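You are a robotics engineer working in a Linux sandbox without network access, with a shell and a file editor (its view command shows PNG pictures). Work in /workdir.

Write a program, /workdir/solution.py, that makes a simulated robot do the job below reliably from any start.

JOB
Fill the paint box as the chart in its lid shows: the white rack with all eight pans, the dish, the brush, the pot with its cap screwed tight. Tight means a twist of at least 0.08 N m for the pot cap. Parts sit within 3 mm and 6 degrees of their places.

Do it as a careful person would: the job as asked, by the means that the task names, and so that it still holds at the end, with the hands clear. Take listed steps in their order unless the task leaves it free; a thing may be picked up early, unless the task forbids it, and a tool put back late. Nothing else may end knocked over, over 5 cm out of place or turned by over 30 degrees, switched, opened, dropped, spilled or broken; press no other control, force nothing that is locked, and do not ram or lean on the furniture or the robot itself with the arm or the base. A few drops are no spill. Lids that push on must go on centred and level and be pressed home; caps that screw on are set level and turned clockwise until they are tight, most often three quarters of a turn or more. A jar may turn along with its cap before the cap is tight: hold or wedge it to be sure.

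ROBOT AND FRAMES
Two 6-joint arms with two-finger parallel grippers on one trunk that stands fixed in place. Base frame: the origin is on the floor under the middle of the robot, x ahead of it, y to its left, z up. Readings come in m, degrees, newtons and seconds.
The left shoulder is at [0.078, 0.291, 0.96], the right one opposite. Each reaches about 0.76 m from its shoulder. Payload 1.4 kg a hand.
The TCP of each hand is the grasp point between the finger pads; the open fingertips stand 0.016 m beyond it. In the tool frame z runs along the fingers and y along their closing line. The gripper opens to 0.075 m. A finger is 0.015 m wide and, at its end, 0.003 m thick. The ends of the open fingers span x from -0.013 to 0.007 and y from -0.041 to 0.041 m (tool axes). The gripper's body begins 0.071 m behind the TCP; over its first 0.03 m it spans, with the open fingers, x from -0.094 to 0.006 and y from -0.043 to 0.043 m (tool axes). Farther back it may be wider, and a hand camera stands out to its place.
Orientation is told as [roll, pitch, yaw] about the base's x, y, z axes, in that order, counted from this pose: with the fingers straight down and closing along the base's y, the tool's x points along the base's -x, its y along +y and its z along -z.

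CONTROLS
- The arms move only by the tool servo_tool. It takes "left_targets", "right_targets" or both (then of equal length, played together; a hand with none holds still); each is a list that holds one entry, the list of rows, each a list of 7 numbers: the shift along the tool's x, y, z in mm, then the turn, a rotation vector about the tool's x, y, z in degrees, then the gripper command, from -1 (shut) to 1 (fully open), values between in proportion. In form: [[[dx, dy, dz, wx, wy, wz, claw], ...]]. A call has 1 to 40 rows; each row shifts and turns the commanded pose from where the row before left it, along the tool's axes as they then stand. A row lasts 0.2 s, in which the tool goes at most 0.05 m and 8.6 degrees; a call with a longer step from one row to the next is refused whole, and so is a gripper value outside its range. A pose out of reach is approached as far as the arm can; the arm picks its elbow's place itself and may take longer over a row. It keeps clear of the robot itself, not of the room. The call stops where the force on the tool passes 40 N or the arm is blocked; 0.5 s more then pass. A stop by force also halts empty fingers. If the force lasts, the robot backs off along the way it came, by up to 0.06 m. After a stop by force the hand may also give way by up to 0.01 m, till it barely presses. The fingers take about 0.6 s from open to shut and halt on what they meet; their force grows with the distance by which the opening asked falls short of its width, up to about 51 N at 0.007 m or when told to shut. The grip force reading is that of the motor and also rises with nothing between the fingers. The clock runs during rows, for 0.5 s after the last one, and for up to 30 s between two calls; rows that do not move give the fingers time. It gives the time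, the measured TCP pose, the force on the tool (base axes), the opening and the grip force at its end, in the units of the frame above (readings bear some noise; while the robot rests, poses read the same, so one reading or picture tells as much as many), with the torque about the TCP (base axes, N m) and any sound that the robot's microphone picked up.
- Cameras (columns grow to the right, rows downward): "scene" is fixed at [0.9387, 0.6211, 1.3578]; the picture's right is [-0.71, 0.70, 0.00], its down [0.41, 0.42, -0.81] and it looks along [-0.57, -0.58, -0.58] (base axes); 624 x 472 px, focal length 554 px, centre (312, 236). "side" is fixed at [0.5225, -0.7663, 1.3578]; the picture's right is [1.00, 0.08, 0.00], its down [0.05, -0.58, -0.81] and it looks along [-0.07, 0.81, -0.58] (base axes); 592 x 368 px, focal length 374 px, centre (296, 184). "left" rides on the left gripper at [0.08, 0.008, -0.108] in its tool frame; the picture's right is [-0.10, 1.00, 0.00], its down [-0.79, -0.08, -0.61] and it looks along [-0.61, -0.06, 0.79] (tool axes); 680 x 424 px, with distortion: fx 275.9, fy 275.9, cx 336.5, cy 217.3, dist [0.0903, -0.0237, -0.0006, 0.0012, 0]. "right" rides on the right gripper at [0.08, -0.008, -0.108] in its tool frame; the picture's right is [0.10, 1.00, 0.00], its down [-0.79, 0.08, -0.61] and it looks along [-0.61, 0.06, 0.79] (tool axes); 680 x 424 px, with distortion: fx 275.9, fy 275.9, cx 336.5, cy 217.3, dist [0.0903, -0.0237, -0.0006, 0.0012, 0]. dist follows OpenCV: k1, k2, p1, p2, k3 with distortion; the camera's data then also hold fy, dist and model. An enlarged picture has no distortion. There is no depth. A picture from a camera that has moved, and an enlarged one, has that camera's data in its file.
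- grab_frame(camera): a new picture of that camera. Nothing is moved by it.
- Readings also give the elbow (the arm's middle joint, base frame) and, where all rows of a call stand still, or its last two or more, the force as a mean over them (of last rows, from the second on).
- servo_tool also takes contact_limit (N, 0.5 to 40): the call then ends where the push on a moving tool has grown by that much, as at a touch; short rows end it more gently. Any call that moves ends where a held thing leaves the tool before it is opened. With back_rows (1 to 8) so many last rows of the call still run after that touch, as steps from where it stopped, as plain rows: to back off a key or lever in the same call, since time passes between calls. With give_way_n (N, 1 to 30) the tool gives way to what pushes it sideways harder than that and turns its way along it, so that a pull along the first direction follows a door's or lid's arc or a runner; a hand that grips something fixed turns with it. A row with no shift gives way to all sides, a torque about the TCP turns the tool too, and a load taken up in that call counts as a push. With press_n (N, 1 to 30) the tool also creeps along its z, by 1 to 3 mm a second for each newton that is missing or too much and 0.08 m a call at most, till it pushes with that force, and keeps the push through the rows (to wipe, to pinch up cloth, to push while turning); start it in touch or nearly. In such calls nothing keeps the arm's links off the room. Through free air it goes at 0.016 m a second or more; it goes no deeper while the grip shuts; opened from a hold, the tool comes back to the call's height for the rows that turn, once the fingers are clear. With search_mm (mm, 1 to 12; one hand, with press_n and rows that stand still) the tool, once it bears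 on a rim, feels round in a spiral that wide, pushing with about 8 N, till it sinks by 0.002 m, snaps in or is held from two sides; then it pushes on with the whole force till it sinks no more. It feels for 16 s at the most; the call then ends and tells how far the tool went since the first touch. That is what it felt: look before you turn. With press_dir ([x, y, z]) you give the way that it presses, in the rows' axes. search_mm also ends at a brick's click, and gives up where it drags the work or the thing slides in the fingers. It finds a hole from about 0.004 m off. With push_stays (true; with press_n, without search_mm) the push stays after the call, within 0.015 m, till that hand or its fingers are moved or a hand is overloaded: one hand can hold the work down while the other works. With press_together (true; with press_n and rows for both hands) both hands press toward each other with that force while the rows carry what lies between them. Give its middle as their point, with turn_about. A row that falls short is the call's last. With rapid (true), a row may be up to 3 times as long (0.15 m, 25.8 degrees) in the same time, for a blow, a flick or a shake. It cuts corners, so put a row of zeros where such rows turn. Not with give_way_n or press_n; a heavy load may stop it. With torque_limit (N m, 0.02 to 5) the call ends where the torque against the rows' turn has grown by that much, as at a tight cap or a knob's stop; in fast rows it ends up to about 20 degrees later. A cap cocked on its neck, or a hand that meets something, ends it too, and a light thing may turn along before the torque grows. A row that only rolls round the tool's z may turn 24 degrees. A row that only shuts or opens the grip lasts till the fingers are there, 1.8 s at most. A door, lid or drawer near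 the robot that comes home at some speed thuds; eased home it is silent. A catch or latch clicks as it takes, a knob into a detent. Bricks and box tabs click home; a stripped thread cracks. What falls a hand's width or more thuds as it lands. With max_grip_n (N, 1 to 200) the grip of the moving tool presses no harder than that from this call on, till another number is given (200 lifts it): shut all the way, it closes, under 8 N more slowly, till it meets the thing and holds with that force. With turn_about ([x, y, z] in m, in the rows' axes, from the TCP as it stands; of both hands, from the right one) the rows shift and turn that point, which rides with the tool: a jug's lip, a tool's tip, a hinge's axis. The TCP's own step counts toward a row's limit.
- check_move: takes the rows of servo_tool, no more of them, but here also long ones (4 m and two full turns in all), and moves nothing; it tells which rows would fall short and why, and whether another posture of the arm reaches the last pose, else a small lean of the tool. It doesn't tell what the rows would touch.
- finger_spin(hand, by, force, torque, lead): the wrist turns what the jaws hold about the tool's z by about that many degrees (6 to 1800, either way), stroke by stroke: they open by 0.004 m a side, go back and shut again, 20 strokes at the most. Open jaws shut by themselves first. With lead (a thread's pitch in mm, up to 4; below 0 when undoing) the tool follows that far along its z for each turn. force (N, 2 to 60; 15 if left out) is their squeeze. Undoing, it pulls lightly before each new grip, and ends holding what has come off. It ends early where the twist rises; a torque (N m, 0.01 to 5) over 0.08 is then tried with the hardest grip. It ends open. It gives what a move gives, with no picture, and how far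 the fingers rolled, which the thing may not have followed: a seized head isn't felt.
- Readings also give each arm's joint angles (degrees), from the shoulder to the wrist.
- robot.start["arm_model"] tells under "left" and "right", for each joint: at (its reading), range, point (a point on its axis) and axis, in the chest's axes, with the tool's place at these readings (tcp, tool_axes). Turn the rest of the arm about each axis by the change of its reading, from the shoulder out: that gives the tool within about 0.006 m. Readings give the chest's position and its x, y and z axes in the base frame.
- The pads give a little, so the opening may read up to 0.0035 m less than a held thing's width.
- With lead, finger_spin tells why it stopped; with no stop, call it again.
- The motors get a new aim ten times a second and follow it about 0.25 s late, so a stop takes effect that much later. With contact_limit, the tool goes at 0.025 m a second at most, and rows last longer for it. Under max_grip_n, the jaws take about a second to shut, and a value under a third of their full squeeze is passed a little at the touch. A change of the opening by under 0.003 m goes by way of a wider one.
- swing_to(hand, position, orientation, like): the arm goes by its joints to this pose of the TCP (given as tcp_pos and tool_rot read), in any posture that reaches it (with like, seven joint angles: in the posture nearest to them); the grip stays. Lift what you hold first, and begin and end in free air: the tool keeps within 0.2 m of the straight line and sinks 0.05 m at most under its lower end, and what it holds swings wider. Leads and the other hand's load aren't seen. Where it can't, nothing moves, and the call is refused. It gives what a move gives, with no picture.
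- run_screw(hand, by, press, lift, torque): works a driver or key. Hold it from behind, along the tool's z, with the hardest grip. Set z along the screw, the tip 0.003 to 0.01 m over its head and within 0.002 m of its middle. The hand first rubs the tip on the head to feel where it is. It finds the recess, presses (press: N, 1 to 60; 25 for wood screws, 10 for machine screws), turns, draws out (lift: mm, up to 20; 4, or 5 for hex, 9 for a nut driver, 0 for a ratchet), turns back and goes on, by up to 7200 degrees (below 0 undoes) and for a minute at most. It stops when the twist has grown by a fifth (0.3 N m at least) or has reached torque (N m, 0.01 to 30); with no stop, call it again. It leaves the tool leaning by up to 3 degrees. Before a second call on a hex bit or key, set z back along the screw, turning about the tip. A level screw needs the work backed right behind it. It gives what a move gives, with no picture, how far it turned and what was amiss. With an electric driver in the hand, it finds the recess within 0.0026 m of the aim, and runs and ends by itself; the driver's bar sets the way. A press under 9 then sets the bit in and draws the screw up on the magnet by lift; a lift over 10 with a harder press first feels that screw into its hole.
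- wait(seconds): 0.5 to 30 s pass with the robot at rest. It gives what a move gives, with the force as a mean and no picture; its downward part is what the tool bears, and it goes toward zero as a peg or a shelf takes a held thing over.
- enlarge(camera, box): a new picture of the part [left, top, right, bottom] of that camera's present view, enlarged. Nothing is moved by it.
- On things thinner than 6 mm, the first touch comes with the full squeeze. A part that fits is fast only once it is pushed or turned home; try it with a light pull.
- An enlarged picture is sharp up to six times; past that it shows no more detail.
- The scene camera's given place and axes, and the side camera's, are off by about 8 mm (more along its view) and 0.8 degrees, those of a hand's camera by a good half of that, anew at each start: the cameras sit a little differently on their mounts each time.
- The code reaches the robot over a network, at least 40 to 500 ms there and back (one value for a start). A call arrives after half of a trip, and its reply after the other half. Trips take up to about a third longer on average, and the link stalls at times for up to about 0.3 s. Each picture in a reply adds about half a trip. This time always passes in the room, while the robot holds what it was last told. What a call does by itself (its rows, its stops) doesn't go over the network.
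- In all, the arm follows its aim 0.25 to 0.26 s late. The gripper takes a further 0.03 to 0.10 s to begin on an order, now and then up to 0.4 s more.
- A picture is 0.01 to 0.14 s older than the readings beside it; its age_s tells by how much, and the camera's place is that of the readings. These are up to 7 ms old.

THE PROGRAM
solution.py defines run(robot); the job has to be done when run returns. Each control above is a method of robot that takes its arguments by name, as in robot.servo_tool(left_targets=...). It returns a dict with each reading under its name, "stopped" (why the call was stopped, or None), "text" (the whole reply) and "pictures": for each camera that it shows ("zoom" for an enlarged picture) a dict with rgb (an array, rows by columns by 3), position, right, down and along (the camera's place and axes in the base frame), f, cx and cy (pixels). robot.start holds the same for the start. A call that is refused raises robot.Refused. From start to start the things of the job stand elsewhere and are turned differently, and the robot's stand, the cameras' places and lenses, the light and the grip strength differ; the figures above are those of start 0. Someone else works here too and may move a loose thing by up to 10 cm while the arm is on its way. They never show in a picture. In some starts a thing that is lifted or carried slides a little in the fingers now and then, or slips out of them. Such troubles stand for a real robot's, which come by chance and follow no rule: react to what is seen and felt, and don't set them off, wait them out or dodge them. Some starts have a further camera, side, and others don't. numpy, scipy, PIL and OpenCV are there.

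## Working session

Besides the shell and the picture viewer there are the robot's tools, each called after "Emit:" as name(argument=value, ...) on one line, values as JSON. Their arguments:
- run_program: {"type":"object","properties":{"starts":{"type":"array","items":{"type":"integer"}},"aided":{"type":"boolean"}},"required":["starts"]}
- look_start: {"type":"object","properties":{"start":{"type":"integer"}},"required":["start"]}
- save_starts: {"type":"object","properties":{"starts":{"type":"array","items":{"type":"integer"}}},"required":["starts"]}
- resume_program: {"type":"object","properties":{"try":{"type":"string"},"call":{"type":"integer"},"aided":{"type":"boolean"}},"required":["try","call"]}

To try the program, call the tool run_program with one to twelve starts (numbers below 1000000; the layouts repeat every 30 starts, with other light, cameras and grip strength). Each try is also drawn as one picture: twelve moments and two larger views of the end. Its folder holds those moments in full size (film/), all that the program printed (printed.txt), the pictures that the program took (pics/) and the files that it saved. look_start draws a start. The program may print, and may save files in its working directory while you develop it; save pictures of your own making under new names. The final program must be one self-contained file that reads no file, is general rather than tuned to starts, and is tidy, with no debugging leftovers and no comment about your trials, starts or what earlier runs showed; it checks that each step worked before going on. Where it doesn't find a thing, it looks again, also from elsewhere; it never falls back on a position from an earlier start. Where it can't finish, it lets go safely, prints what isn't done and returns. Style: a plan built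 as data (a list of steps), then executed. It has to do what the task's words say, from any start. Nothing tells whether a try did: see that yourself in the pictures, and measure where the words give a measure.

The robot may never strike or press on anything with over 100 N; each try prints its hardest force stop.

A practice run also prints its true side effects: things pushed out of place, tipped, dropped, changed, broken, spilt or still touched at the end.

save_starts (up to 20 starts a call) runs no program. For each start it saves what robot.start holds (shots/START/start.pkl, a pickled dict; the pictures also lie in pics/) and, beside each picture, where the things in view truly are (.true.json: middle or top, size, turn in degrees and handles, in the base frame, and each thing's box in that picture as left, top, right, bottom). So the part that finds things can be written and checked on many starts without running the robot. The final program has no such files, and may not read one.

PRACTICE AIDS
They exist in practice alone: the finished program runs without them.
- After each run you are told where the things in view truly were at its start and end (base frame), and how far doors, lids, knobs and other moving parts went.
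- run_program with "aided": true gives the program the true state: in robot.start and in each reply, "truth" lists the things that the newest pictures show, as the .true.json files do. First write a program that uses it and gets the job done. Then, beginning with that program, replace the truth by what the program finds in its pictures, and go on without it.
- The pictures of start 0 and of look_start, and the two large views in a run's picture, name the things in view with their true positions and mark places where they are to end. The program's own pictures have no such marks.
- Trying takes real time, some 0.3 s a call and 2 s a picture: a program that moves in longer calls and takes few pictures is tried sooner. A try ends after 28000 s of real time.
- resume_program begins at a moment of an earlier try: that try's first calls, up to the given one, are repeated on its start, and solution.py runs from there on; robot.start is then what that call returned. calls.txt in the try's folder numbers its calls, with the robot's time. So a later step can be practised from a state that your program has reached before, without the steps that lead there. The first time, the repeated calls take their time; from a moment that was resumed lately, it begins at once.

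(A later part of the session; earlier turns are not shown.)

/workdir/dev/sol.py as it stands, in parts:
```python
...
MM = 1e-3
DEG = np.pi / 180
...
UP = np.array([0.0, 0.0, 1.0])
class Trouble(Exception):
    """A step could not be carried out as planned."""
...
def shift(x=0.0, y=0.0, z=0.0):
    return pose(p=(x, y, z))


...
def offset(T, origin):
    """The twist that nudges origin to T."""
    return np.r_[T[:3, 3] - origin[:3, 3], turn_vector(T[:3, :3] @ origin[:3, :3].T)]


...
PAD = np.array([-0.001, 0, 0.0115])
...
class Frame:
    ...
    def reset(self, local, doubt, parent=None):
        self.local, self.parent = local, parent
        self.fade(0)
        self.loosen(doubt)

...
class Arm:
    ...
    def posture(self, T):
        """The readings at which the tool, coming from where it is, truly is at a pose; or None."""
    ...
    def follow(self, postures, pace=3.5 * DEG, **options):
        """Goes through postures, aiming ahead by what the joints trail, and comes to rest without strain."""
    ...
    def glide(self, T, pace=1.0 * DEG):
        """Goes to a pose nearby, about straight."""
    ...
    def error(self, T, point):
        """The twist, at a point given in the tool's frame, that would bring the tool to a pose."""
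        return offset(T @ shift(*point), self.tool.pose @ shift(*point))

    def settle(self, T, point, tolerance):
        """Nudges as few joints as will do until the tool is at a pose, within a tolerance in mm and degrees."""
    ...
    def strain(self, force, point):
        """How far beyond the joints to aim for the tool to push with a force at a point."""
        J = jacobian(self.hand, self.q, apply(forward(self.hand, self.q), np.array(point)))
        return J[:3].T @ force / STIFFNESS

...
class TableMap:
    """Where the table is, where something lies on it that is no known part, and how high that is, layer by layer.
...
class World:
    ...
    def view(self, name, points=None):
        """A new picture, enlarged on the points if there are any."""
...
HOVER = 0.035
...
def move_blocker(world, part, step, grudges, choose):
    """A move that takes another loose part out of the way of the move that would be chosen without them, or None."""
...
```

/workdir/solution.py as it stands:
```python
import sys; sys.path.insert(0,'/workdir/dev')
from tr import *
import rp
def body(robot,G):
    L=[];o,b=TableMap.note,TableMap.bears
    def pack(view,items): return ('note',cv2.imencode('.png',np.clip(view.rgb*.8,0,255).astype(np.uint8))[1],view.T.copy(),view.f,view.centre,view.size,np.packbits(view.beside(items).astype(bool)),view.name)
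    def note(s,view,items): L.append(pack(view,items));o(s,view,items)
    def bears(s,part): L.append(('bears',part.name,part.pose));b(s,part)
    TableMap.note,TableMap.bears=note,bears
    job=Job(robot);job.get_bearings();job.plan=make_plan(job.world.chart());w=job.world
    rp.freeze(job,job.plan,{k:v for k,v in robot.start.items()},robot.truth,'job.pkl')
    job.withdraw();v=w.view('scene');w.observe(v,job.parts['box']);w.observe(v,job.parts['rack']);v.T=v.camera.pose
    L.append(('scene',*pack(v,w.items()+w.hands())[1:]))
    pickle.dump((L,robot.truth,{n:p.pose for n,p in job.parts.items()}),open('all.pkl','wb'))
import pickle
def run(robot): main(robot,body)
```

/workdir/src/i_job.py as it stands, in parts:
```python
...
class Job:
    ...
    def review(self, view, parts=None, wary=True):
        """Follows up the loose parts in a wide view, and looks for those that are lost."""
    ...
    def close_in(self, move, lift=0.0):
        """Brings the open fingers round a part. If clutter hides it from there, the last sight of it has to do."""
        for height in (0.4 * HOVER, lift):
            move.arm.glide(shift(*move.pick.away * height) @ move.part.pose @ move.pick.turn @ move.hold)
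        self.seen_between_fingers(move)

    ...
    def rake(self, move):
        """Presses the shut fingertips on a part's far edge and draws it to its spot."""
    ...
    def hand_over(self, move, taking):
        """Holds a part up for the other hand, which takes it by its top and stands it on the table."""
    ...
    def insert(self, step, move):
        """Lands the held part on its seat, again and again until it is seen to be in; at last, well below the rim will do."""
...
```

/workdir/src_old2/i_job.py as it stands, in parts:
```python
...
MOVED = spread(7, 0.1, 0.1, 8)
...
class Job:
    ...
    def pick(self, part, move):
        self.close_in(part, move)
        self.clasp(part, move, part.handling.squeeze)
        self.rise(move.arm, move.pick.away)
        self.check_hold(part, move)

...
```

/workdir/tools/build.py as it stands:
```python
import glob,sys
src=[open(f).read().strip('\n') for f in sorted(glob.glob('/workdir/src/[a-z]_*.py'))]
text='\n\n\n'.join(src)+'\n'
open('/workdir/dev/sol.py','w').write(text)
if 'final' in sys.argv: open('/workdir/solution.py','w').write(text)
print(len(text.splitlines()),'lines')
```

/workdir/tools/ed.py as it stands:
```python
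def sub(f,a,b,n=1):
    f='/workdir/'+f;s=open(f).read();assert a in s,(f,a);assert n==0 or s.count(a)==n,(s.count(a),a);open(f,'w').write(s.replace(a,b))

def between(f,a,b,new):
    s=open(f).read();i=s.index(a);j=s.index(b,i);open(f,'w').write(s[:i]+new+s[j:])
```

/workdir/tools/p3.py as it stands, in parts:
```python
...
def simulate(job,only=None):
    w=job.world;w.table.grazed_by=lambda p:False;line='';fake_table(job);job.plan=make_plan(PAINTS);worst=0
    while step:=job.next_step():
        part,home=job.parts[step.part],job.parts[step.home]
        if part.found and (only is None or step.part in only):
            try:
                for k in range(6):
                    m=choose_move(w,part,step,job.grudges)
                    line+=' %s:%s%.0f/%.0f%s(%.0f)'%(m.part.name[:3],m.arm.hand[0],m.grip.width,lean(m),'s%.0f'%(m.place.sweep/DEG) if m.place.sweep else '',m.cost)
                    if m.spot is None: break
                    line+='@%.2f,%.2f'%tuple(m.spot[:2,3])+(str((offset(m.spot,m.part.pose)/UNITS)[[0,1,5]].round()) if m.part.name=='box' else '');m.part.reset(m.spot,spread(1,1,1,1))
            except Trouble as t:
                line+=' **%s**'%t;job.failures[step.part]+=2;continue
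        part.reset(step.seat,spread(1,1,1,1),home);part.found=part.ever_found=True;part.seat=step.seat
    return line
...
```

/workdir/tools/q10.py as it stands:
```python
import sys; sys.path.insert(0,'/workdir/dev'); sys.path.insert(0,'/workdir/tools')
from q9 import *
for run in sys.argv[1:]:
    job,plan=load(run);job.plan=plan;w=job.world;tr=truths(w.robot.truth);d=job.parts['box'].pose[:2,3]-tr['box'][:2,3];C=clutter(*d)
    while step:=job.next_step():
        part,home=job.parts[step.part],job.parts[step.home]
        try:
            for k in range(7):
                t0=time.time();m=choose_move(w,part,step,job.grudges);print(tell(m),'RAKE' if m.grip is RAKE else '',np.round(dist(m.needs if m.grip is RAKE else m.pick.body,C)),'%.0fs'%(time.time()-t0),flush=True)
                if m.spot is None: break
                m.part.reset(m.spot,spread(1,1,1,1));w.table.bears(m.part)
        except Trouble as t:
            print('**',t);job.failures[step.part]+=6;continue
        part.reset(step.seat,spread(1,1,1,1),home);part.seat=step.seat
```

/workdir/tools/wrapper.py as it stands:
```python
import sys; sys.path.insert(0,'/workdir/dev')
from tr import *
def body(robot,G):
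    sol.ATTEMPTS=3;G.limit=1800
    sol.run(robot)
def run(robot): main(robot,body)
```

```bash
cd /workdir; sed -i "s/if m.place.sweep else ''/if m.place and m.place.sweep else 'RAKE' if m.grip is RAKE else ''/" tools/p3.py; cat > /tmp/e1.py <<'EOF'
import sys; sys.path.insert(0,'/workdir/tools')
from ed import *
between('src/i_job.py','    def rake(self, move):','    def hand_over(','''    def rake(self, move):
        """Presses the shut fingertips on a part's far edge and draws it to its spot, unless the hand is held up by something."""
        part, arm = move.part, move.arm
        self.close_in(move, 7 * MM)
        start, way = part.pose @ move.pick.turn @ move.hold, offset(move.spot, part.pose)[:3]
        arm.settle(shift(z=6 * MM) @ start, PAD, (1.5, 1.5, 2, 3, 3, 3))
        for shares in ([0], [0.17, 0.33, 0.5], [0.67, 0.83, 1]):
            goals = [shift(*way * share) @ start for share in shares]
            arm.follow([arm.posture(goal) + arm.strain(-3 * UP, PAD) for goal in goals], 0.7 * DEG)
            if arm.error(goals[-1], PAD)[2] < -5 * MM:
                raise Trouble(f"the fingers do not get down to the {part.name}")
        arm.glide(shift(z=HOVER) @ goals[-1])
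        part.reset(shift(*way) @ part.pose, MOVED)
        self.review(self.world.view(arm.hand))
        if np.linalg.norm(offset(part.pose, move.spot)[:3]) > 0.7 * np.linalg.norm(way):
            raise Trouble(f"the {part.name} has not come along")

''')
EOF
python /tmp/e1.py; python tools/build.py; cat dev/tr.py; (python tools/p3.py 0 1 9 12 13 > /tmp/o1.txt &  python tools/p3.py 16 24 25 28 > /tmp/o.txt; wait; cat /tmp/o1.txt /tmp/o.txt)
```

```text
2498 lines
"""dev: wraps the job with logging"""
import sys,time,traceback,os
from dbg import *
from rec import Rec
class T: pass
class Halt(BaseException): pass
INV={b:a for a,b in NAME.items()}
def install(robot,pics=True):
    G=T();G.robot=robot;G.n=0;G.job=None
    os.makedirs('dbg',exist_ok=True)
    def clock():
        for n,k,r in robot.log[::-1]:
            if 'clock' in r: return r['clock']
    def P(*a): print('[%d %.0f]'%(len(robot.log)-1,clock()),*a,file=G.f,flush=True)
    G.P=P;G.f=open('trace.txt','w')
    def wrap(cls,name,after=None,before=None):
        o=getattr(cls,name)
        def f(self,*a,**k):
            if before: before(self,*a,**k)
            r=o(self,*a,**k)
            if after: after(self,r,*a,**k)
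            return r
        setattr(cls,name,f)
    def lean(m): return np.arccos(-m.hold[2,2])/DEG*np.sign(LEANS[m.grasp%len(LEANS)]+1e-6)
    def terr(part):
        t=robot.truth.get(INV.get(part.name))
        return '' if not t else 'err %s z %.3f tilt %s'%(perr(part.name,part.pose,tpose(t)).round(1),t['centre'][2],t['tilt'])
    wrap(Job,'approach',before=lambda s,m:P('PICK',m.part.name,m.arm.hand,'w',m.grip.width,'lean %.0f cost %.1f %.1f'%(lean(m),m.pick.cost,m.place.cost if m.place else -1),'HANDOVER' if m.taking else 'spot' if m.spot is not None else '','q',(m.arm.posture(m.part.pose@m.pick.turn@m.hold)/DEG).round()),
        after=lambda s,r,m:P(' approached',r,terr(m.part)))
    wrap(Job,'lift',after=lambda s,r,m:P(' held w %.1f'%(m.arm.width*1e3),'in hand',offset(m.part.local,inverse(m.hold))*U))
    def tru(part,home,seat):
        if INV[part.name] not in robot.truth or INV[home.name] not in robot.truth: return ''
        R=robot.truth[INV[home.name]];t=robot.truth[INV[part.name]];Th=tpose(R);Th[2,3]=R['foot_top_z'][0]
        per={'pot':90,'rack':180}.get(home.name,360)*DEG;d=yaw_of(home.pose)-yaw_of(Th);Th=Th@pose(Rz(np.round(d/per)*per))
        p=apply(inverse(Th),np.array(t['centre']))-seat[:3,3];p[2]-=part.shape.middle[2]
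        return 'true %s yaw %.0f tilt %s'%((p*1e3).round(1),t['yaw']-R['yaw'],t['tilt'])
    G.tru=tru
    def off(part,home,seat): return (offset(inverse(home.pose)@part.pose,seat)*U).round(1)
    wrap(Job,'sight',after=lambda s,r,m,home,seat:P('  sight',off(m.part,home,seat),'q',G.q[-2:],tru(m.part,home,seat)))
    def cs(s,r,view,parts):
        for p in parts:
            st=[x for x in G.plan if x.part==p.name][0]
            P(' SEAT' if p.seat is not None else ' UNSEATED',p.name,G.fits.get(p.name),off(p,p.home,p.seat)if p.seat is not None else '',tru(p,p.home,st.seat))
    wrap(Job,'check_seats',after=cs)
    def wb(s): G.plan=s.plan
    wrap(Job,'work_through',before=wb)
    wrap(Job,'recover',before=lambda s,m:P(' recover',m.part.name,sys.exc_info()[1]))
    def att(action,*a):
        try: action(*a)
        except Trouble as t: P('TROUBLE',t)
        except Exception: P('TROUBLE BUG');traceback.print_exc(file=G.f);print(traceback.format_exc()[-300:])
    sol.attempt=att
    def lim(s,*a,**k):
        if clock()>G.limit: raise Halt()
    G.limit=2300;wrap(World,'view',before=lim)
    wrap(Job,'look_about',before=lambda s,p:P(' ABOUT',p.name,terr(p)))
    def ls(s,r,v,st):
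        if s.parts[st.part].found: P('   found on seat',st.part,s.parts[st.part].seat is not None)
    wrap(Job,'look_on_seat',after=ls)
    wrap(World,'rummage',after=lambda s,r,v,p:P('   rummage',p.name,[round(g.score,2) for g in r]))
    wrap(World,'bear_out',after=lambda s,r,v,p,g:P('   rummage borne out',p.name,'found' if p.found else 'no',terr(p),'tilt %.0f z %.3f'%(np.arccos(np.clip(p.pose[2,2],-1,1))/DEG,apply(p.pose,p.shape.middle)[2])))
    wrap(World,'tell_side',after=lambda s,r,v,p:P('   side found',p.name,r,'up %.2f'%p.pose[2,2],terr(p)))
    wrap(Job,'rake',before=lambda s,m:P(' RAKE',m.part.name,robot.truth[INV[m.part.name]]['centre'] if INV[m.part.name] in robot.truth else ''),after=lambda s,r,m:P(' set raked',m.part.found,m.part.pose[:2,3]*1e3,robot.truth[INV[m.part.name]]['centre'] if INV[m.part.name] in robot.truth else '',terr(m.part)))
    wrap(Job,'clasp',before=lambda s,m,t,q:m.part.name=='cap' and q not in(15,25) and P('   squeeze',q))
    wrap(Job,'set_down',before=lambda s,m:P(' set down at',m.spot[:2,3]*1e3,round(yaw_of(m.spot)/DEG)),after=lambda s,r,m:P(' set',m.part.pose[:2,3]*1e3,terr(m.part)))
    wrap(Job,'wind',after=lambda s,r,st,m,u:P('   LOG %.1f'%(s.depth(st)/MM),r,tru(m.part,s.parts['pot'],st.seat)))
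    wrap(Frame,'surprise',after=lambda s,r,*a:P('   surprise %.1f'%r))
    wrap(Arm,'glide',after=lambda s,r,X,*a,**k:np.abs(s.error(X,PAD)[:3]).max()>.003 and P('  glide err',(s.error(X,PAD)*U).round(1)))
    G.nud=0
    def nb(s,c): G.nud+=1
    wrap(Arm,'nudge_joints',before=nb)
    def sa(s,r,X,p,t): (G.nud>4 or np.abs(s.error(X,p)*U/t).max()>1) and P('  settle',G.nud,(s.error(X,p)*U).round(1));G.nud=0
    wrap(Arm,'settle',after=sa)
    def pb(s,*a,**k): G.T0=s.tool.pose
    wrap(Arm,'press',before=pb,after=lambda s,r,*a,**k:P('  press moved',(offset(s.tool.pose@shift(*PAD),G.T0@shift(*PAD))*U).round(1),'F',robot.log[-2][2].get(s.hand+'_wrist_force')))
    def snd(s,r,*a,**k):
        x={k:v for k,v in r.items() if 'sound' in k or 'hear' in k}
        if x: P('   SOUND',x)
    wrap(Arm,'send',after=snd)
    def tb(s,v,p): G.was=p.found
    wrap(World,'track',before=tb,after=lambda s,r,v,p:(not p.found or not p.small and p.handling and 'q0.' in G.fits.get(p.name,'') and float(G.fits[p.name][1:5])<.5 and float(G.fits[p.name][-4:])>.3) and P('   LOST' if not p.found else '   weak',p.name,G.fits[p.name],terr(p)))
    G.q=[];G.view=None;G.fits={}
    def oa(s,r,view,part,*a):
        G.q.append(float(round(r.quality,2)));G.fits[part.name]='q%.2f c%.2f s%.2f'%(r.quality,r.colours,r.shown)
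        if r.quality<GOOD_FIT and r.shown>.5: P('   poor',part.name,'%.2f %.2f'%(r.quality,r.shown))
    wrap(World,'observe',after=oa)
    def db(s,v,p,*a,**k): G.before=p.local
    wrap(World,'detect',before=db,after=lambda s,r,view,part,*a,**k:np.abs(part.local-G.before).max()>1e-9 and P('   found',part.name,(part.pose[:2,3]*1e3).round(),terr(part)))
    def flush():
        if G.view and pics:
            v,n=G.view;w=G.job.world;v.T=v.camera.pose
            cv2.imwrite('dbg/%04d.jpg'%n,draw(v,w.items()+w.hands(),1),[1,80])
        G.view=None
    G.flush=flush
    def va(s,r,*a,**k): G.view=(r,len(robot.log)-1)
    wrap(World,'view',before=lambda *a,**k:flush(),after=va)
    wrap(Arm,'send',before=lambda *a,**k:flush())
    def ji(s,r,*a): G.job=s
    wrap(Job,'__init__',after=ji)
    return G
def main(robot,body,pics=True):
    robot=Rec(robot);G=install(robot,pics);t0=time.process_time()
    try: body(robot,G)
    except Halt: print('HALT')
    except Exception: traceback.print_exc(file=G.f);print(traceback.format_exc()[-300:])
    G.flush();G.P('cpu %.0f'%(time.process_time()-t0));robot.save()
    if G.job:
        t=G.job.world.table;cv2.imwrite('table.png',np.dstack([t.near_known*60,t.known*120,np.nan_to_num(t.covered)*255]).astype(np.uint8)[::-1,::-1])

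def inject(G,names,seed=None,chance=1.0):
    """dev: lets go of a carried part at a random moment of its first carry"""
    robot=G.robot;rng=np.random.default_rng(seed or int(abs(robot.start['left_tcp_pos'][0])*1e5+robot.start['left_joint angles'][0]*10));G.left=None;todo=set(names)
    o=Job.lift
    def take(s,m):
        o(s,m)
        if m.part.name in todo and rng.random()<chance: todo.discard(m.part.name);G.left=[int(rng.uniform(1,75)),m]
    Job.lift=take
    inner=robot.__getattr__('servo_tool')
    def servo(**k):
        if G.left:
            n,m=G.left;key=m.arm.hand+'_targets'
            if not m.part.held: G.left=None
            elif key in k:
                rows=k[key][0]
                if n>=len(rows): G.left[0]-=len(rows)
                else:
                    G.left=None;claw=2*(m.grip.width+9)/75-1
                    r=inner(**{key:[(rows[:n]+[r[:6]+[claw] for r in rows[n:n+2]])]})
                    r=inner(**{key:[[[0]*6+[-1]]*2]});r['stopped']='dev drop'
                    t=robot.truth[INV[m.part.name]];G.P('DROP',m.part.name,'from',(m.part.pose[:3,3]*1e3).round(),'to',t['centre'],t['tilt'])
                    return r
        return inner(**k)
    robot.servo_tool=servo
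0  pin:l30/-10(9) pur:l30/0(7) red:l19/16(5) blu:l19/16(7) ora:l19/16(5) gre:l19/16(7) yel:l19/24(5) bla:l30/0(7) rac:l11/42(11) dis:r46/24(6) bru:r12/0(4) pot:r0/50RAKE(10)@0.66,-0.19 pot:r29/42(12) cap:r37/36s90(10) 15s
1  pin:l19/42(18) pur:l19/42(10) red:l19/30(10) blu:l19/30(8) ora:l19/30(10) gre:l19/36(8) yel:l19/30(10) bla:l19/36(8) rac:l11/30(16)@0.48,-0.00 rac:r11/36(9) dis:r46/30(7) bru:r12/8(5) box:r7/24(34)@0.55,-0.05[-45.  30.  10.] pot:r0/-62RAKE(13)@0.72,-0.25 pot:r40/46(11) cap:r37/30s75(9) 22s
9  pin:l30/0(6) pur:l30/-10(6) red:l30/0(5) blu:l19/24(5) ora:l30/0(5) gre:l19/24(6) yel:l30/0(5) bla:l19/24(6) rac:l11/16(10)@0.41,-0.00 rac:r23/16(5) dis:r46/8(4) bru:r12/0(3) pot:r40/16(4) box:r7/8(22)@0.46,-0.12[-45.  15. -10.] cap:r37/-38(16)@0.42,-0.27 cap:r37/8s120(6) 31s
12  pin:l19/42(17) pur:l19/36(10) red:l19/24(9) blu:l19/30(7) ora:l19/24(10) gre:l19/30(9) yel:l30/42(16)@0.48,0.18 yel:l19/24(9) bla:l19/36(8) rac:l11/30(15)@0.47,-0.03 rac:r11/36(9) dis:r0/56RAKE(13)@0.73,-0.37 dis:r36/42(15) bru:r12/8(5) pot:r40/36(8) cap:r37/36s75(11) 10s
13  pin:l30/0(4) pur:l30/0(4) red:l30/0(4) blu:l30/0(4) ora:l19/8(4) gre:l30/0(4) yel:l19/8(4) bla:l30/42(11) rac:l11/24(7) dis:r36/24(6) bru:r12/8(4) pot:l40/36(8) cap:l37/16s120(6) 14s
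16  pin:l30/8(4) pur:l30/0(4) red:l30/8(5) blu:l19/8(4) ora:l30/8(5) gre:l19/16(5) yel:l30/16(5) bla:l19/8(4) rac:l11/24(7) dis:r36/30(7) bru:r12/8(4) pot:l40/8(4) box:r7/16(15)@0.47,0.08[-30.  60.  10.] cap:r37/36s75(11) 22s
24  pin:l19/42(17) pur:l19/36(9) red:l19/24(9) blu:l19/30(7) ora:l19/24(8) gre:l19/36(8) yel:l19/24(8) bla:l19/36(9) rac:l11/24(13)@0.47,-0.00 rac:r11/24(6) dis:r46/50(14) bru:r12/-10(7) pot:r40/16(5) cap:r37/16s120(6) 13s
25  pin:l19/24(9) pur:l19/42(17) red:l19/30(7) box:r7/8(29)@0.53,-0.17[-15. -30.   0.] blu:l0/56RAKE(11)@0.63,-0.01 blu:l30/46(16)@0.42,0.15 blu:l19/24(8) ora:l19/24(6) gre:l19/24(8) yel:l19/30(7) bla:l19/24(8) rac:l11/24(11)@0.42,-0.00 rac:r11/24(6) dis:r46/24(5) bru:r12/0(4) pot:r29/42(11) cap:r37/16s120(6) 20s
28  pin:l30/-10(7) pur:l30/-20(8) red:l19/16(7) blu:l19/30(7) ora:l19/16(7) gre:l19/24(6) yel:l19/24(8) bla:l0/56RAKE(11)@0.69,0.15 bla:l19/42(10) rac:l11/16(12)@0.42,-0.00 rac:r11/24(6) dis:r36/50(18) bru:r12/0(4) pot:r40/24(6) cap:r37/24s105(8) 14s
```

```bash
cd /workdir; cp tools/wrapper.py solution.py
cat tools/tv.sh
```

```text
#!/bin/bash
grep "PICK\|DROP\|ABOUT\|rummage\|recover\|squeeze\|TROUB\|UNSEAT\|SOUND\|poor\|LOST\|weak\|set\b\|cpu\|found\|approached False" runs/$1/trace.txt | cut -c1-${2:-150}
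```

Emit:
run_program(starts=[25,28,24,58,55,1,0,12], aided=true)

```text
start 25: the program ran to its end; ended at 1704 s after 723 calls; force stops 0; side effects: none; picture: runs/040_start25/film.png
truly, at the start (base frame, m): paint box middle [0.54, -0.135, 0.773], turned -92.0 degrees; pan rack middle [0.603, 0.279, 0.774], turned 87.0 degrees; yellow paint pan middle [0.408, -0.163, 0.768], turned -132.0 degrees; orange paint pan middle [0.502, 0.235, 0.768], turned 171.0 degrees; red paint pan middle [0.596, 0.08, 0.768], turned 33.0 degrees; pink paint pan middle [0.506, 0.157, 0.768], turned -67.0 degrees; purple paint pan middle [0.453, 0.145, 0.768], turned 123.0 degrees; blue paint pan middle [0.678, -0.041, 0.768], turned -35.0 degrees; green paint pan middle [0.469, 0.088, 0.768], turned -173.0 degrees; black paint pan middle [0.407, 0.198, 0.768], turned -172.0 degrees; mixing dish middle [0.597, -0.371, 0.768], turned -80.0 degrees; water pot middle [0.688, -0.346, 0.774], turned -112.0 degrees; paint brush middle [0.427, -0.284, 0.766], turned -85.0 degrees; pot cap middle [0.484, -0.365, 0.766], turned -4.0 degrees; paint box lid middle [0.653, -0.138, 0.836], turned to 110.0 degrees (shut 0.0, open 110.0); folded glasses middle [0.678, 0.07, 0.781], turned -86.0 degrees
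truly, at the end (base frame, m): paint box middle [0.527, -0.15, 0.773], turned -90.0 degrees; pan rack middle [0.566, -0.151, 0.782], turned 90.0 degrees; yellow paint pan middle [0.567, -0.054, 0.78], turned -90.0 degrees; orange paint pan middle [0.566, -0.079, 0.78], turned -90.0 degrees; red paint pan middle [0.566, -0.105, 0.78], turned 90.0 degrees; pink paint pan middle [0.566, -0.13, 0.78], turned -90.0 degrees; purple paint pan middle [0.566, -0.171, 0.78], turned 90.0 degrees; blue paint pan middle [0.566, -0.197, 0.78], turned 90.0 degrees; green paint pan middle [0.566, -0.222, 0.78], turned -90.0 degrees; black paint pan middle [0.565, -0.247, 0.78], turned -90.0 degrees; mixing dish middle [0.519, -0.18, 0.776], turned -90.0 degrees; water pot middle [0.506, -0.065, 0.782], turned -90.0 degrees; paint brush middle [0.479, -0.179, 0.782], turned -90.0 degrees; pot cap middle [0.506, -0.065, 0.794], turned 55.0 degrees; gold star middle [0.49, -0.54, 0.782], turned -91.0 degrees; cross beam middle [0.46, -0.685, 0.765], turned -86.0 degrees
truly, parts that move: paint box lid turns from 0 (shut) to 110 (open) degrees: 110 at the start, 110 to 110 on the way, 110 at the end
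The box is filled and the cap is tight.

start 28: the program ran to its end; ended at 1297 s after 593 calls; force stops 0; side effects: reading glasses was pushed out of place; picture: runs/040_start28/film.png
truly, at the start (base frame, m): paint box middle [0.545, -0.13, 0.773], turned -90.0 degrees; pan rack middle [0.572, 0.157, 0.774], turned -94.0 degrees; yellow paint pan middle [0.511, 0.041, 0.768], turned 6.0 degrees; orange paint pan middle [0.508, 0.198, 0.768], turned -163.0 degrees; red paint pan middle [0.508, 0.279, 0.768], turned -113.0 degrees; pink paint pan middle [0.4, 0.191, 0.768], turned -69.0 degrees; purple paint pan middle [0.44, 0.279, 0.768], turned 116.0 degrees; blue paint pan middle [0.417, -0.159, 0.768], turned 43.0 degrees; green paint pan middle [0.432, 0.235, 0.768], turned -90.0 degrees; black paint pan middle [0.746, 0.134, 0.768], turned -110.0 degrees; mixing dish middle [0.678, -0.335, 0.768], turned -126.0 degrees; water pot middle [0.571, -0.324, 0.774], turned -124.0 degrees; paint brush middle [0.45, -0.305, 0.766], turned -89.0 degrees; pot cap middle [0.557, -0.445, 0.766], turned 11.0 degrees; gold star middle [0.49, -0.54, 0.782], turned -91.0 degrees; cross beam middle [0.46, -0.685, 0.765], turned -86.0 degrees
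truly, at the end (base frame, m): paint box middle [0.545, -0.13, 0.773], turned -90.0 degrees; pan rack middle [0.584, -0.13, 0.782], turned -90.0 degrees; yellow paint pan middle [0.584, -0.034, 0.78], turned 90.0 degrees; orange paint pan middle [0.584, -0.059, 0.78], turned -90.0 degrees; red paint pan middle [0.584, -0.085, 0.78], turned -90.0 degrees; pink paint pan middle [0.584, -0.11, 0.78], turned -90.0 degrees; purple paint pan middle [0.584, -0.151, 0.78], turned 90.0 degrees; blue paint pan middle [0.584, -0.177, 0.78], turned 90.0 degrees; green paint pan middle [0.584, -0.202, 0.78], turned -90.0 degrees; black paint pan middle [0.584, -0.228, 0.78], turned -90.0 degrees; mixing dish middle [0.537, -0.16, 0.776], turned -90.0 degrees; water pot middle [0.524, -0.045, 0.782], turned -91.0 degrees; paint brush middle [0.498, -0.159, 0.782], turned -90.0 degrees; pot cap middle [0.524, -0.045, 0.794], turned 96.0 degrees; gold star middle [0.49, -0.54, 0.782], turned -91.0 degrees; cross beam middle [0.46, -0.685, 0.765], turned -86.0 degrees
truly, parts that move: paint box lid turns from 0 (shut) to 110 (open) degrees: 110 at the start, 110 to 110 on the way, 110 at the end
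The box is filled and the cap is tight.

start 24: the program ran to its end; ended at 1207 s after 596 calls; force stops 0; side effects: none; picture: runs/040_start24/film.png
truly, at the start (base frame, m): paint box middle [0.55, -0.182, 0.773], turned -93.0 degrees; pan rack middle [0.588, 0.093, 0.774], turned -93.0 degrees; yellow paint pan middle [0.44, 0.02, 0.768], turned -128.0 degrees; orange paint pan middle [0.437, -0.053, 0.768], turned -168.0 degrees; red paint pan middle [0.527, 0.145, 0.768], turned 159.0 degrees; pink paint pan middle [0.461, 0.073, 0.768], turned 156.0 degrees; purple paint pan middle [0.508, 0.202, 0.768], turned 123.0 degrees; blue paint pan middle [0.469, 0.142, 0.768], turned 103.0 degrees; green paint pan middle [0.523, 0.073, 0.768], turned -158.0 degrees; black paint pan middle [0.529, 0.023, 0.768], turned 117.0 degrees; mixing dish middle [0.732, -0.399, 0.768], turned -113.0 degrees; water pot middle [0.421, -0.142, 0.774], turned 6.0 degrees; paint brush middle [0.567, -0.424, 0.766], turned -110.0 degrees; pot cap middle [0.422, -0.258, 0.766], turned -49.0 degrees; paint box lid middle [0.662, -0.187, 0.836], turned to 110.0 degrees (shut 0.0, open 110.0)
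truly, at the end (base frame, m): paint box middle [0.539, -0.17, 0.773], turned -95.0 degrees; pan rack middle [0.579, -0.174, 0.782], turned -95.0 degrees; yellow paint pan middle [0.587, -0.077, 0.78], turned -95.0 degrees; orange paint pan middle [0.585, -0.103, 0.78], turned -95.0 degrees; red paint pan middle [0.583, -0.128, 0.78], turned 85.0 degrees; pink paint pan middle [0.581, -0.153, 0.78], turned -95.0 degrees; purple paint pan middle [0.577, -0.194, 0.78], turned 85.0 degrees; blue paint pan middle [0.575, -0.22, 0.78], turned 85.0 degrees; green paint pan middle [0.573, -0.245, 0.78], turned -95.0 degrees; black paint pan middle [0.57, -0.27, 0.78], turned 85.0 degrees; mixing dish middle [0.529, -0.199, 0.776], turned -95.0 degrees; water pot middle [0.526, -0.083, 0.782], turned -6.0 degrees; paint brush middle [0.49, -0.195, 0.782], turned -95.0 degrees; pot cap middle [0.526, -0.083, 0.794], turned 20.0 degrees; gold star middle [0.49, -0.59, 0.782], turned -91.0 degrees; cross beam middle [0.46, -0.735, 0.765], turned -86.0 degrees
truly, parts that move: paint box lid turns from 0 (shut) to 110 (open) degrees: 110 at the start, 110 to 110 on the way, 110 at the end
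The box is filled and the cap is tight.

start 58: the program ran to its end; ended at 1131 s after 576 calls; force stops 0; side effects: reading glasses was pushed out of place; picture: runs/040_start58/film.png
truly, at the start (base frame, m): paint box middle [0.545, -0.13, 0.773], turned -90.0 degrees; pan rack middle [0.572, 0.157, 0.774], turned -94.0 degrees; yellow paint pan middle [0.511, 0.04, 0.768], turned 6.0 degrees; orange paint pan middle [0.508, 0.198, 0.768], turned -163.0 degrees; red paint pan middle [0.508, 0.279, 0.768], turned -113.0 degrees; pink paint pan middle [0.401, 0.191, 0.768], turned -69.0 degrees; purple paint pan middle [0.44, 0.278, 0.768], turned 116.0 degrees; blue paint pan middle [0.417, -0.159, 0.768], turned 43.0 degrees; green paint pan middle [0.432, 0.235, 0.768], turned -90.0 degrees; black paint pan middle [0.746, 0.134, 0.768], turned -110.0 degrees; mixing dish middle [0.678, -0.335, 0.768], turned -126.0 degrees; water pot middle [0.57, -0.324, 0.774], turned -124.0 degrees; paint brush middle [0.45, -0.305, 0.766], turned -89.0 degrees; pot cap middle [0.557, -0.445, 0.766], turned 11.0 degrees; gold star middle [0.49, -0.54, 0.782], turned -91.0 degrees; cross beam middle [0.46, -0.685, 0.765], turned -86.0 degrees
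truly, at the end (base frame, m): paint box middle [0.545, -0.13, 0.773], turned -90.0 degrees; pan rack middle [0.585, -0.13, 0.782], turned -90.0 degrees; yellow paint pan middle [0.585, -0.033, 0.78], turned 90.0 degrees; orange paint pan middle [0.585, -0.058, 0.78], turned -90.0 degrees; red paint pan middle [0.585, -0.084, 0.78], turned -90.0 degrees; pink paint pan middle [0.585, -0.11, 0.78], turned -90.0 degrees; purple paint pan middle [0.585, -0.151, 0.78], turned 90.0 degrees; blue paint pan middle [0.585, -0.176, 0.78], turned 90.0 degrees; green paint pan middle [0.585, -0.201, 0.78], turned -90.0 degrees; black paint pan middle [0.585, -0.227, 0.78], turned -90.0 degrees; mixing dish middle [0.537, -0.16, 0.776], turned -90.0 degrees; water pot middle [0.524, -0.045, 0.782], turned -91.0 degrees; paint brush middle [0.498, -0.159, 0.782], turned -90.0 degrees; pot cap middle [0.524, -0.045, 0.794], turned 86.0 degrees; gold star middle [0.49, -0.54, 0.782], turned -91.0 degrees; cross beam middle [0.46, -0.685, 0.765], turned -86.0 degrees
truly, parts that move: paint box lid turns from 0 (shut) to 110 (open) degrees: 110 at the start, 110 to 110 on the way, 110 at the end
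The box is filled and the cap is tight.

start 55: the program ran to its end; ended at 1300 s after 657 calls; force stops 0; side effects: none; picture: runs/040_start55/film.png
truly, at the start (base frame, m): paint box middle [0.54, -0.135, 0.773], turned -92.0 degrees; pan rack middle [0.603, 0.279, 0.774], turned 87.0 degrees; yellow paint pan middle [0.408, -0.163, 0.768], turned -132.0 degrees; orange paint pan middle [0.502, 0.235, 0.768], turned 171.0 degrees; red paint pan middle [0.596, 0.08, 0.768], turned 33.0 degrees; pink paint pan middle [0.506, 0.157, 0.768], turned -67.0 degrees; purple paint pan middle [0.453, 0.145, 0.768], turned 123.0 degrees; blue paint pan middle [0.678, -0.041, 0.768], turned -35.0 degrees; green paint pan middle [0.469, 0.088, 0.768], turned -173.0 degrees; black paint pan middle [0.407, 0.198, 0.768], turned -172.0 degrees; mixing dish middle [0.597, -0.371, 0.768], turned -80.0 degrees; water pot middle [0.688, -0.346, 0.774], turned -112.0 degrees; paint brush middle [0.427, -0.284, 0.766], turned -85.0 degrees; pot cap middle [0.484, -0.365, 0.766], turned -4.0 degrees; paint box lid middle [0.653, -0.138, 0.836], turned to 110.0 degrees (shut 0.0, open 110.0)
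truly, at the end (base frame, m): paint box middle [0.52, -0.144, 0.773], turned -87.0 degrees; pan rack middle [0.559, -0.142, 0.782], turned 93.0 degrees; yellow paint pan middle [0.554, -0.045, 0.78], turned -87.0 degrees; orange paint pan middle [0.555, -0.071, 0.78], turned -87.0 degrees; red paint pan middle [0.556, -0.096, 0.78], turned 93.0 degrees; pink paint pan middle [0.558, -0.122, 0.78], turned -87.0 degrees; purple paint pan middle [0.56, -0.163, 0.78], turned 93.0 degrees; blue paint pan middle [0.561, -0.188, 0.78], turned -87.0 degrees; green paint pan middle [0.562, -0.213, 0.78], turned -87.0 degrees; black paint pan middle [0.564, -0.239, 0.78], turned -87.0 degrees; mixing dish middle [0.513, -0.174, 0.776], turned -87.0 degrees; water pot middle [0.495, -0.06, 0.782], turned -87.0 degrees; paint brush middle [0.473, -0.178, 0.782], turned -87.0 degrees; pot cap middle [0.495, -0.06, 0.794], turned 58.0 degrees; gold star middle [0.49, -0.54, 0.782], turned -91.0 degrees; cross beam middle [0.46, -0.685, 0.765], turned -86.0 degrees
truly, parts that move: paint box lid turns from 0 (shut) to 110 (open) degrees: 110 at the start, 110 to 110 on the way, 110 at the end
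The box is filled and the cap is tight.

start 1: the program ran to its end; ended at 1334 s after 706 calls; force stops 0; side effects: none; picture: runs/040_start1/film.png
truly, at the start (base frame, m): paint box middle [0.595, -0.08, 0.773], turned -90.0 degrees; pan rack middle [0.636, 0.203, 0.774], turned -90.0 degrees; yellow paint pan middle [0.567, 0.309, 0.768], turned -144.0 degrees; orange paint pan middle [0.516, 0.126, 0.768], turned -23.0 degrees; red paint pan middle [0.554, 0.26, 0.768], turned -115.0 degrees; pink paint pan middle [0.475, 0.04, 0.768], turned -119.0 degrees; purple paint pan middle [0.468, 0.092, 0.768], turned 75.0 degrees; blue paint pan middle [0.487, 0.257, 0.768], turned 6.0 degrees; green paint pan middle [0.574, 0.192, 0.768], turned -50.0 degrees; black paint pan middle [0.464, -0.025, 0.768], turned -85.0 degrees; mixing dish middle [0.645, -0.356, 0.768], turned -102.0 degrees; water pot middle [0.783, -0.251, 0.774], turned -87.0 degrees; paint brush middle [0.51, -0.32, 0.766], turned -93.0 degrees; pot cap middle [0.585, -0.25, 0.766], turned 76.0 degrees; gold star middle [0.54, -0.49, 0.782], turned -91.0 degrees; paint box lid middle [0.708, -0.08, 0.836], turned to 110.0 degrees (shut 0.0, open 110.0)
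truly, at the end (base frame, m): paint box middle [0.588, -0.075, 0.773], turned -89.0 degrees; pan rack middle [0.627, -0.074, 0.782], turned -89.0 degrees; yellow paint pan middle [0.625, 0.023, 0.78], turned -89.0 degrees; orange paint pan middle [0.625, -0.002, 0.78], turned -89.0 degrees; red paint pan middle [0.626, -0.028, 0.78], turned -89.0 degrees; pink paint pan middle [0.626, -0.053, 0.78], turned -89.0 degrees; purple paint pan middle [0.627, -0.094, 0.78], turned 91.0 degrees; blue paint pan middle [0.628, -0.12, 0.78], turned 91.0 degrees; green paint pan middle [0.628, -0.145, 0.78], turned -89.0 degrees; black paint pan middle [0.629, -0.171, 0.78], turned -89.0 degrees; mixing dish middle [0.58, -0.105, 0.776], turned -89.0 degrees; water pot middle [0.565, 0.01, 0.782], turned -89.0 degrees; paint brush middle [0.54, -0.106, 0.782], turned -88.0 degrees; pot cap middle [0.565, 0.01, 0.794], turned 137.0 degrees; gold star middle [0.54, -0.49, 0.782], turned -91.0 degrees; cross beam middle [0.51, -0.635, 0.765], turned -86.0 degrees
truly, parts that move: paint box lid turns from 0 (shut) to 110 (open) degrees: 110 at the start, 110 to 110 on the way, 110 at the end
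The box is filled and the cap is tight.

start 0: the program ran to its end; ended at 1119 s after 535 calls; force stops 0; side effects: none; picture: runs/040_start0/film.png
truly, at the start (base frame, m): paint box middle [0.552, -0.029, 0.773], turned -86.0 degrees; pan rack middle [0.58, 0.307, 0.774], turned 87.0 degrees; yellow paint pan middle [0.497, 0.373, 0.768], turned 154.0 degrees; orange paint pan middle [0.437, -0.002, 0.768], turned -87.0 degrees; red paint pan middle [0.471, 0.133, 0.768], turned 168.0 degrees; pink paint pan middle [0.432, -0.1, 0.768], turned -112.0 degrees; purple paint pan middle [0.418, 0.371, 0.768], turned -148.0 degrees; blue paint pan middle [0.497, 0.262, 0.768], turned 74.0 degrees; green paint pan middle [0.415, 0.077, 0.768], turned -135.0 degrees; black paint pan middle [0.403, 0.201, 0.768], turned -32.0 degrees; mixing dish middle [0.562, -0.261, 0.768], turned -154.0 degrees; water pot middle [0.709, -0.157, 0.774], turned 75.0 degrees; paint brush middle [0.418, -0.283, 0.766], turned -97.0 degrees; pot cap middle [0.494, -0.368, 0.766], turned -114.0 degrees; paint box lid middle [0.664, -0.02, 0.836], turned to 110.0 degrees (shut 0.0, open 110.0); gold star middle [0.49, -0.44, 0.782], turned -91.0 degrees
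truly, at the end (base frame, m): paint box middle [0.552, -0.029, 0.773], turned -85.0 degrees; pan rack middle [0.591, -0.026, 0.782], turned 95.0 degrees; yellow paint pan middle [0.583, 0.07, 0.78], turned 95.0 degrees; orange paint pan middle [0.585, 0.045, 0.78], turned -86.0 degrees; red paint pan middle [0.587, 0.019, 0.78], turned -85.0 degrees; pink paint pan middle [0.59, -0.006, 0.78], turned -85.0 degrees; purple paint pan middle [0.592, -0.047, 0.78], turned -85.0 degrees; blue paint pan middle [0.595, -0.072, 0.78], turned 95.0 degrees; green paint pan middle [0.597, -0.097, 0.78], turned -85.0 degrees; black paint pan middle [0.599, -0.123, 0.78], turned -85.0 degrees; mixing dish middle [0.546, -0.06, 0.776], turned -86.0 degrees; water pot middle [0.524, 0.054, 0.782], turned 94.0 degrees; paint brush middle [0.507, -0.062, 0.782], turned -85.0 degrees; pot cap middle [0.524, 0.054, 0.794], turned -36.0 degrees; gold star middle [0.49, -0.44, 0.782], turned -91.0 degrees; cross beam middle [0.46, -0.585, 0.765], turned -86.0 degrees
truly, parts that move: paint box lid turns from 0 (shut) to 110 (open) degrees: 110 at the start, 110 to 110 on the way, 110 at the end
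The box is filled and the cap is tight.

start 12: the program ran to its end; ended at 1102 s after 585 calls; force stops 0; side effects: none; picture: runs/040_start12/film.png
truly, at the start (base frame, m): paint box middle [0.59, -0.102, 0.773], turned -94.0 degrees; pan rack middle [0.623, 0.182, 0.774], turned -89.0 degrees; yellow paint pan middle [0.685, 0.188, 0.768], turned 156.0 degrees; orange paint pan middle [0.573, 0.165, 0.768], turned -169.0 degrees; red paint pan middle [0.474, 0.199, 0.768], turned -144.0 degrees; pink paint pan middle [0.493, 0.144, 0.768], turned 87.0 degrees; purple paint pan middle [0.536, 0.076, 0.768], turned -170.0 degrees; blue paint pan middle [0.464, 0.093, 0.768], turned 27.0 degrees; green paint pan middle [0.455, 0.003, 0.768], turned 137.0 degrees; black paint pan middle [0.475, -0.093, 0.768], turned -108.0 degrees; mixing dish middle [0.758, -0.355, 0.768], turned 147.0 degrees; water pot middle [0.56, -0.432, 0.774], turned 32.0 degrees; paint brush middle [0.468, -0.357, 0.766], turned -98.0 degrees; pot cap middle [0.652, -0.353, 0.766], turned -19.0 degrees
truly, at the end (base frame, m): paint box middle [0.59, -0.102, 0.773], turned -94.0 degrees; pan rack middle [0.629, -0.105, 0.782], turned -93.0 degrees; yellow paint pan middle [0.635, -0.008, 0.78], turned 87.0 degrees; orange paint pan middle [0.633, -0.033, 0.78], turned -93.0 degrees; red paint pan middle [0.632, -0.059, 0.78], turned -93.0 degrees; pink paint pan middle [0.63, -0.084, 0.78], turned 87.0 degrees; purple paint pan middle [0.628, -0.125, 0.78], turned -93.0 degrees; blue paint pan middle [0.626, -0.151, 0.78], turned 87.0 degrees; green paint pan middle [0.625, -0.176, 0.78], turned 87.0 degrees; black paint pan middle [0.623, -0.201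, 0.78], turned -93.0 degrees; mixing dish middle [0.58, -0.132, 0.776], turned -93.0 degrees; water pot middle [0.574, -0.016, 0.782], turned 86.0 degrees; paint brush middle [0.54, -0.13, 0.782], turned -94.0 degrees; pot cap middle [0.574, -0.016, 0.794], turned 37.0 degrees; gold star middle [0.54, -0.54, 0.782], turned -91.0 degrees; cross beam middle [0.51, -0.685, 0.765], turned -86.0 degrees
truly, parts that move: paint box lid turns from 0 (shut) to 110 (open) degrees: 110 at the start, 110 to 110 on the way, 110 at the end
The box is filled and the cap is tight.
```

```bash
cd /workdir; for r in 28 58; do awk '/PICK black/{f=1} /PICK rack/{f=0} f' runs/040_start$r/trace.txt | cut -c1-170; echo; done; ls runs/040_start28
```

```text
[201 446] PICK black left w 0 lean -62 cost 12.1 -1.0 spot q [ 16.  80.  44.  -5.  85. -60.]
[204 460]  approached True err [10.3  5.8  0.9] z 0.768 tilt 0
[204 460]  RAKE black [0.746, 0.134, 0.768]
[212 489]   glide err [ 1.1  1.4  3.3  0.  -0.2  0. ]
[213 489]    poor black 0.23 1.00
[213 489]    LOST black q0.23 c0.36 s1.00 err [-42.8  35.    0.9] z 0.768 tilt 0
[213 489]    found black [756. 140.] err [9.9 6.3 0.5] z 0.768 tilt 0
[213 489]  recover black the black has not come along
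[216 496]   glide err [ 1.1 -0.1  5.8  0.1 -0.7 -0.2]
[217 496]    found black [756. 140.] err [10.2  5.7  1.5] z 0.768 tilt 0
[217 496] TROUBLE the black has not come along
[217 496] PICK black left w 0 lean 62 cost 12.9 -1.0 spot q [ 12.  79.  45.  -3.  69. -69.]
[219 502]  approached True err [10.2  4.8  2.5] z 0.768 tilt 0
[219 502]  RAKE black [0.746, 0.134, 0.768]
[220 505]   glide err [-0.1 -1.3  3.8  0.2 -0.1 -0. ]
[221 507]   glide err [-1.3 -1.3 -4.6  0.2  0.5 -0.1]
[222 507]    poor black 0.11 1.00
[228 532]   glide err [ 3.5  0.4  7.3 -0.1 -1.1  0.2]
[229 532]  set raked True [705.83 168.59] [0.697, 0.163, 0.768] err [8.8 5.6 0.6] z 0.768 tilt 0
[229 532] PICK black left w 19 lean 46 cost 5.3 3.9  q [10. 70. 50. 16. 82. -5.]
[231 540]  approached True err [8.7 5.3 0.5] z 0.768 tilt 0
[233 545]   glide err [ 2.4 -1.1  4.3 -0.1 -0.6 -0. ]
[242 561]   settle 8 [ 1.2 -0.3  1.5  0.   0.1  0.5]
[244 566]   glide err [ 1.6 -0.5  5.5 -0.1 -0.5 -0.1]
[244 566]  held w 17.8 in hand [-2.36  0.   -0.08 -0.04  0.03 -0.02]
[247 571]   sight [-1.4  0.2 31.6 -0.1 -2.3  0. ] q [0.67, 0.73] true [-4.6  0.2 31.2] yaw 0 tilt 0
[250 577]   sight [-0.1  2.1  8.2 -0.2  0.2  0.3] q [0.62, 0.58] true [-1.8  2.5  7.2] yaw 0 tilt 3
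[254 586]   press moved [-0.1  0.  -0.   0.   0.  -0. ] F [-0.9, -0.5, 5.6]
[255 586]   sight [2.2 0.4 1.1 0.4 1.7 0. ] q [0.58, 0.8] true [0.4 0.7 1.2] yaw 0 tilt 2
[255 586]    surprise 3.2
[255 586]    surprise 5.9
[256 589]   glide err [ 1.7 -2.1  4.7 -0.3 -0.4 -0.2]
[257 589]   sight [-0.5  0.5  4.8  0.3  0.7  0.3] q [0.62, 0.77] true [-0.9  0.4  4.2] yaw 1 tilt 1
[261 598]   press moved [-0.1 -0.5  0.6 -0.1  0.  -0.2] F [0.6, 0.2, 5.9]
[262 598]   sight [ 1.9 -0.   1.1 -0.3 -0.1  0. ] q [0.61, 0.79] true [0.1 0.5 1.2] yaw 1 tilt 0
[262 598]    surprise 2.5
[265 603]    surprise 0.3
[265 603]  SEAT black q0.63 c1.00 s0.95 [ 0.   0.2  0.  -0.   0.2  0.2] true [ 0.2 -0.5  0.2] yaw 0 tilt 0

[204 404] PICK black left w 0 lean -62 cost 13.0 -1.0 spot q [ 15.  79.  46.  -6.  82. -62.]
[206 416]  approached True err [ 8.8 11.8  0.8] z 0.768 tilt 0
[206 416]  RAKE black [0.746, 0.134, 0.768]
[214 442]   glide err [ 1.5  1.8  3.9  0.2 -0.5 -0. ]
[215 442]    poor black 0.27 1.00
[215 442]    LOST black q0.27 c0.53 s1.00 err [-43.8  41.    1.1] z 0.768 tilt 0
[215 442]    found black [755. 146.] err [ 9.1 12.2  1.5] z 0.768 tilt 0
[215 442]  recover black the black has not come along
[218 447]   glide err [ 1.1 -0.1  5.1  0.1 -0.4 -0.2]
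[219 447]    found black [755. 146.] err [ 8.9 11.6  1.7] z 0.768 tilt 0
[219 447] TROUBLE the black has not come along
[219 447] PICK black left w 0 lean 62 cost 12.9 -1.0 spot q [ 12.  79.  45.  -4.  69. -69.]
[221 453]  approached True err [ 8.6 11.4  1.2] z 0.768 tilt 0
[221 453]  RAKE black [0.746, 0.134, 0.768]
[224 458]    poor black 0.25 1.00
[230 480]   glide err [ 1.8  1.8  4.4  0.1 -0.6  0.2]
[231 480]  set raked True [702.9  173.26] [0.694, 0.161, 0.768] err [ 8.9 12.3  0.4] z 0.768 tilt 0
[231 480] PICK black left w 19 lean 46 cost 6.5 3.8  q [10. 69. 52. 15. 81. -5.]
[233 487]  approached True err [ 8.6 11.4  0.1] z 0.768 tilt 0
[240 500]   glide err [ 1.   0.3  4.   0.  -0.4  0. ]
[240 500]  held w 18.0 in hand [-0.38 -0.   -0.59  0.05  0.68  0.02]
[243 506]   sight [-1.4 -0.6 33.1 -0.1  0.5  0.1] q [0.72, 0.62] true [-2.1 -1.  33.2] yaw 0 tilt 0
[245 512]   glide err [ 2.3  0.2  3.6 -0.1 -0.4  0.1]
[246 512]   sight [-2.5  0.2  7.1  0.1  0.7  0.3] q [0.65, 0.86] true [-3.2 -0.1  7.2] yaw 0 tilt 0
[251 521]   press moved [-0.1  0.1 -0.  -0.   0.   0. ] F [0.8, -0.6, 5.4]
[252 521]   sight [ 0.5  0.1  0.  -0.4 -0.2 -0.8] q [0.65, 0.81] true [-0.2  0.3  0.2] yaw 0 tilt 1
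[252 521]    surprise 0.5
[254 525]   glide err [ 0.4 -0.3  3.2 -0.  -0.4 -0.1]
[255 525]    surprise 2.1
[255 525]  SEAT black q0.85 c1.00 s1.00 [-3.9  0.3  1.5  0.   2.2 -0.1] true [-0.2  0.3  0.2] yaw -1 tilt 0

calls.txt
dbg
film
film.png
pics
printed.txt
rec.pkl0
rec.pkl1
rec.pkl2
solution.py
table.png
trace.txt
```

```bash
cd /workdir; ls runs/040_start28/dbg | awk '$1>="0200" && $1<="0245"' | tr '\n' ' '; cat > tools/mm.py <<'EOF'
import sys,cv2,numpy as np,glob
run,a,b=sys.argv[1],int(sys.argv[2]),int(sys.argv[3]);W=int(sys.argv[4]) if len(sys.argv)>4 else 560
fs=[f for f in sorted(glob.glob(f'/workdir/runs/{run}/dbg/*.jpg')) if a<=int(f[-8:-4])<=b]
ims=[cv2.putText(cv2.resize(cv2.imread(f),(W,W*424//680)),f[-8:-4],(5,20),0,.7,(255,255,255),2) for f in fs];ims+=[ims[0]*0]*(-len(ims)%3)
cv2.imwrite('/tmp/a.png',np.vstack([np.hstack(ims[k:k+3]) for k in range(0,len(ims),3)]))
EOF
python tools/mm.py 040_start28 204 234; sed -n 203,215p runs/040_start28/calls.txt | cut -c1-200
```

```text
0201.jpg 0204.jpg 0207.jpg 0213.jpg 0217.jpg 0219.jpg 0222.jpg 0229.jpg 0231.jpg 0234.jpg 203 460.3 s servo_tool
204 460.7 s grab_frame
205 463.6 s servo_tool
206 465.7 s servo_tool
207 466.1 s enlarge
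208 468.3 s servo_tool
209 471.4 s servo_tool
210 479.5 s servo_tool
211 485.8 s servo_tool
212 488.9 s servo_tool
213 489.2 s grab_frame
214 491.6 s servo_tool
215 493.1 s servo_tool
```

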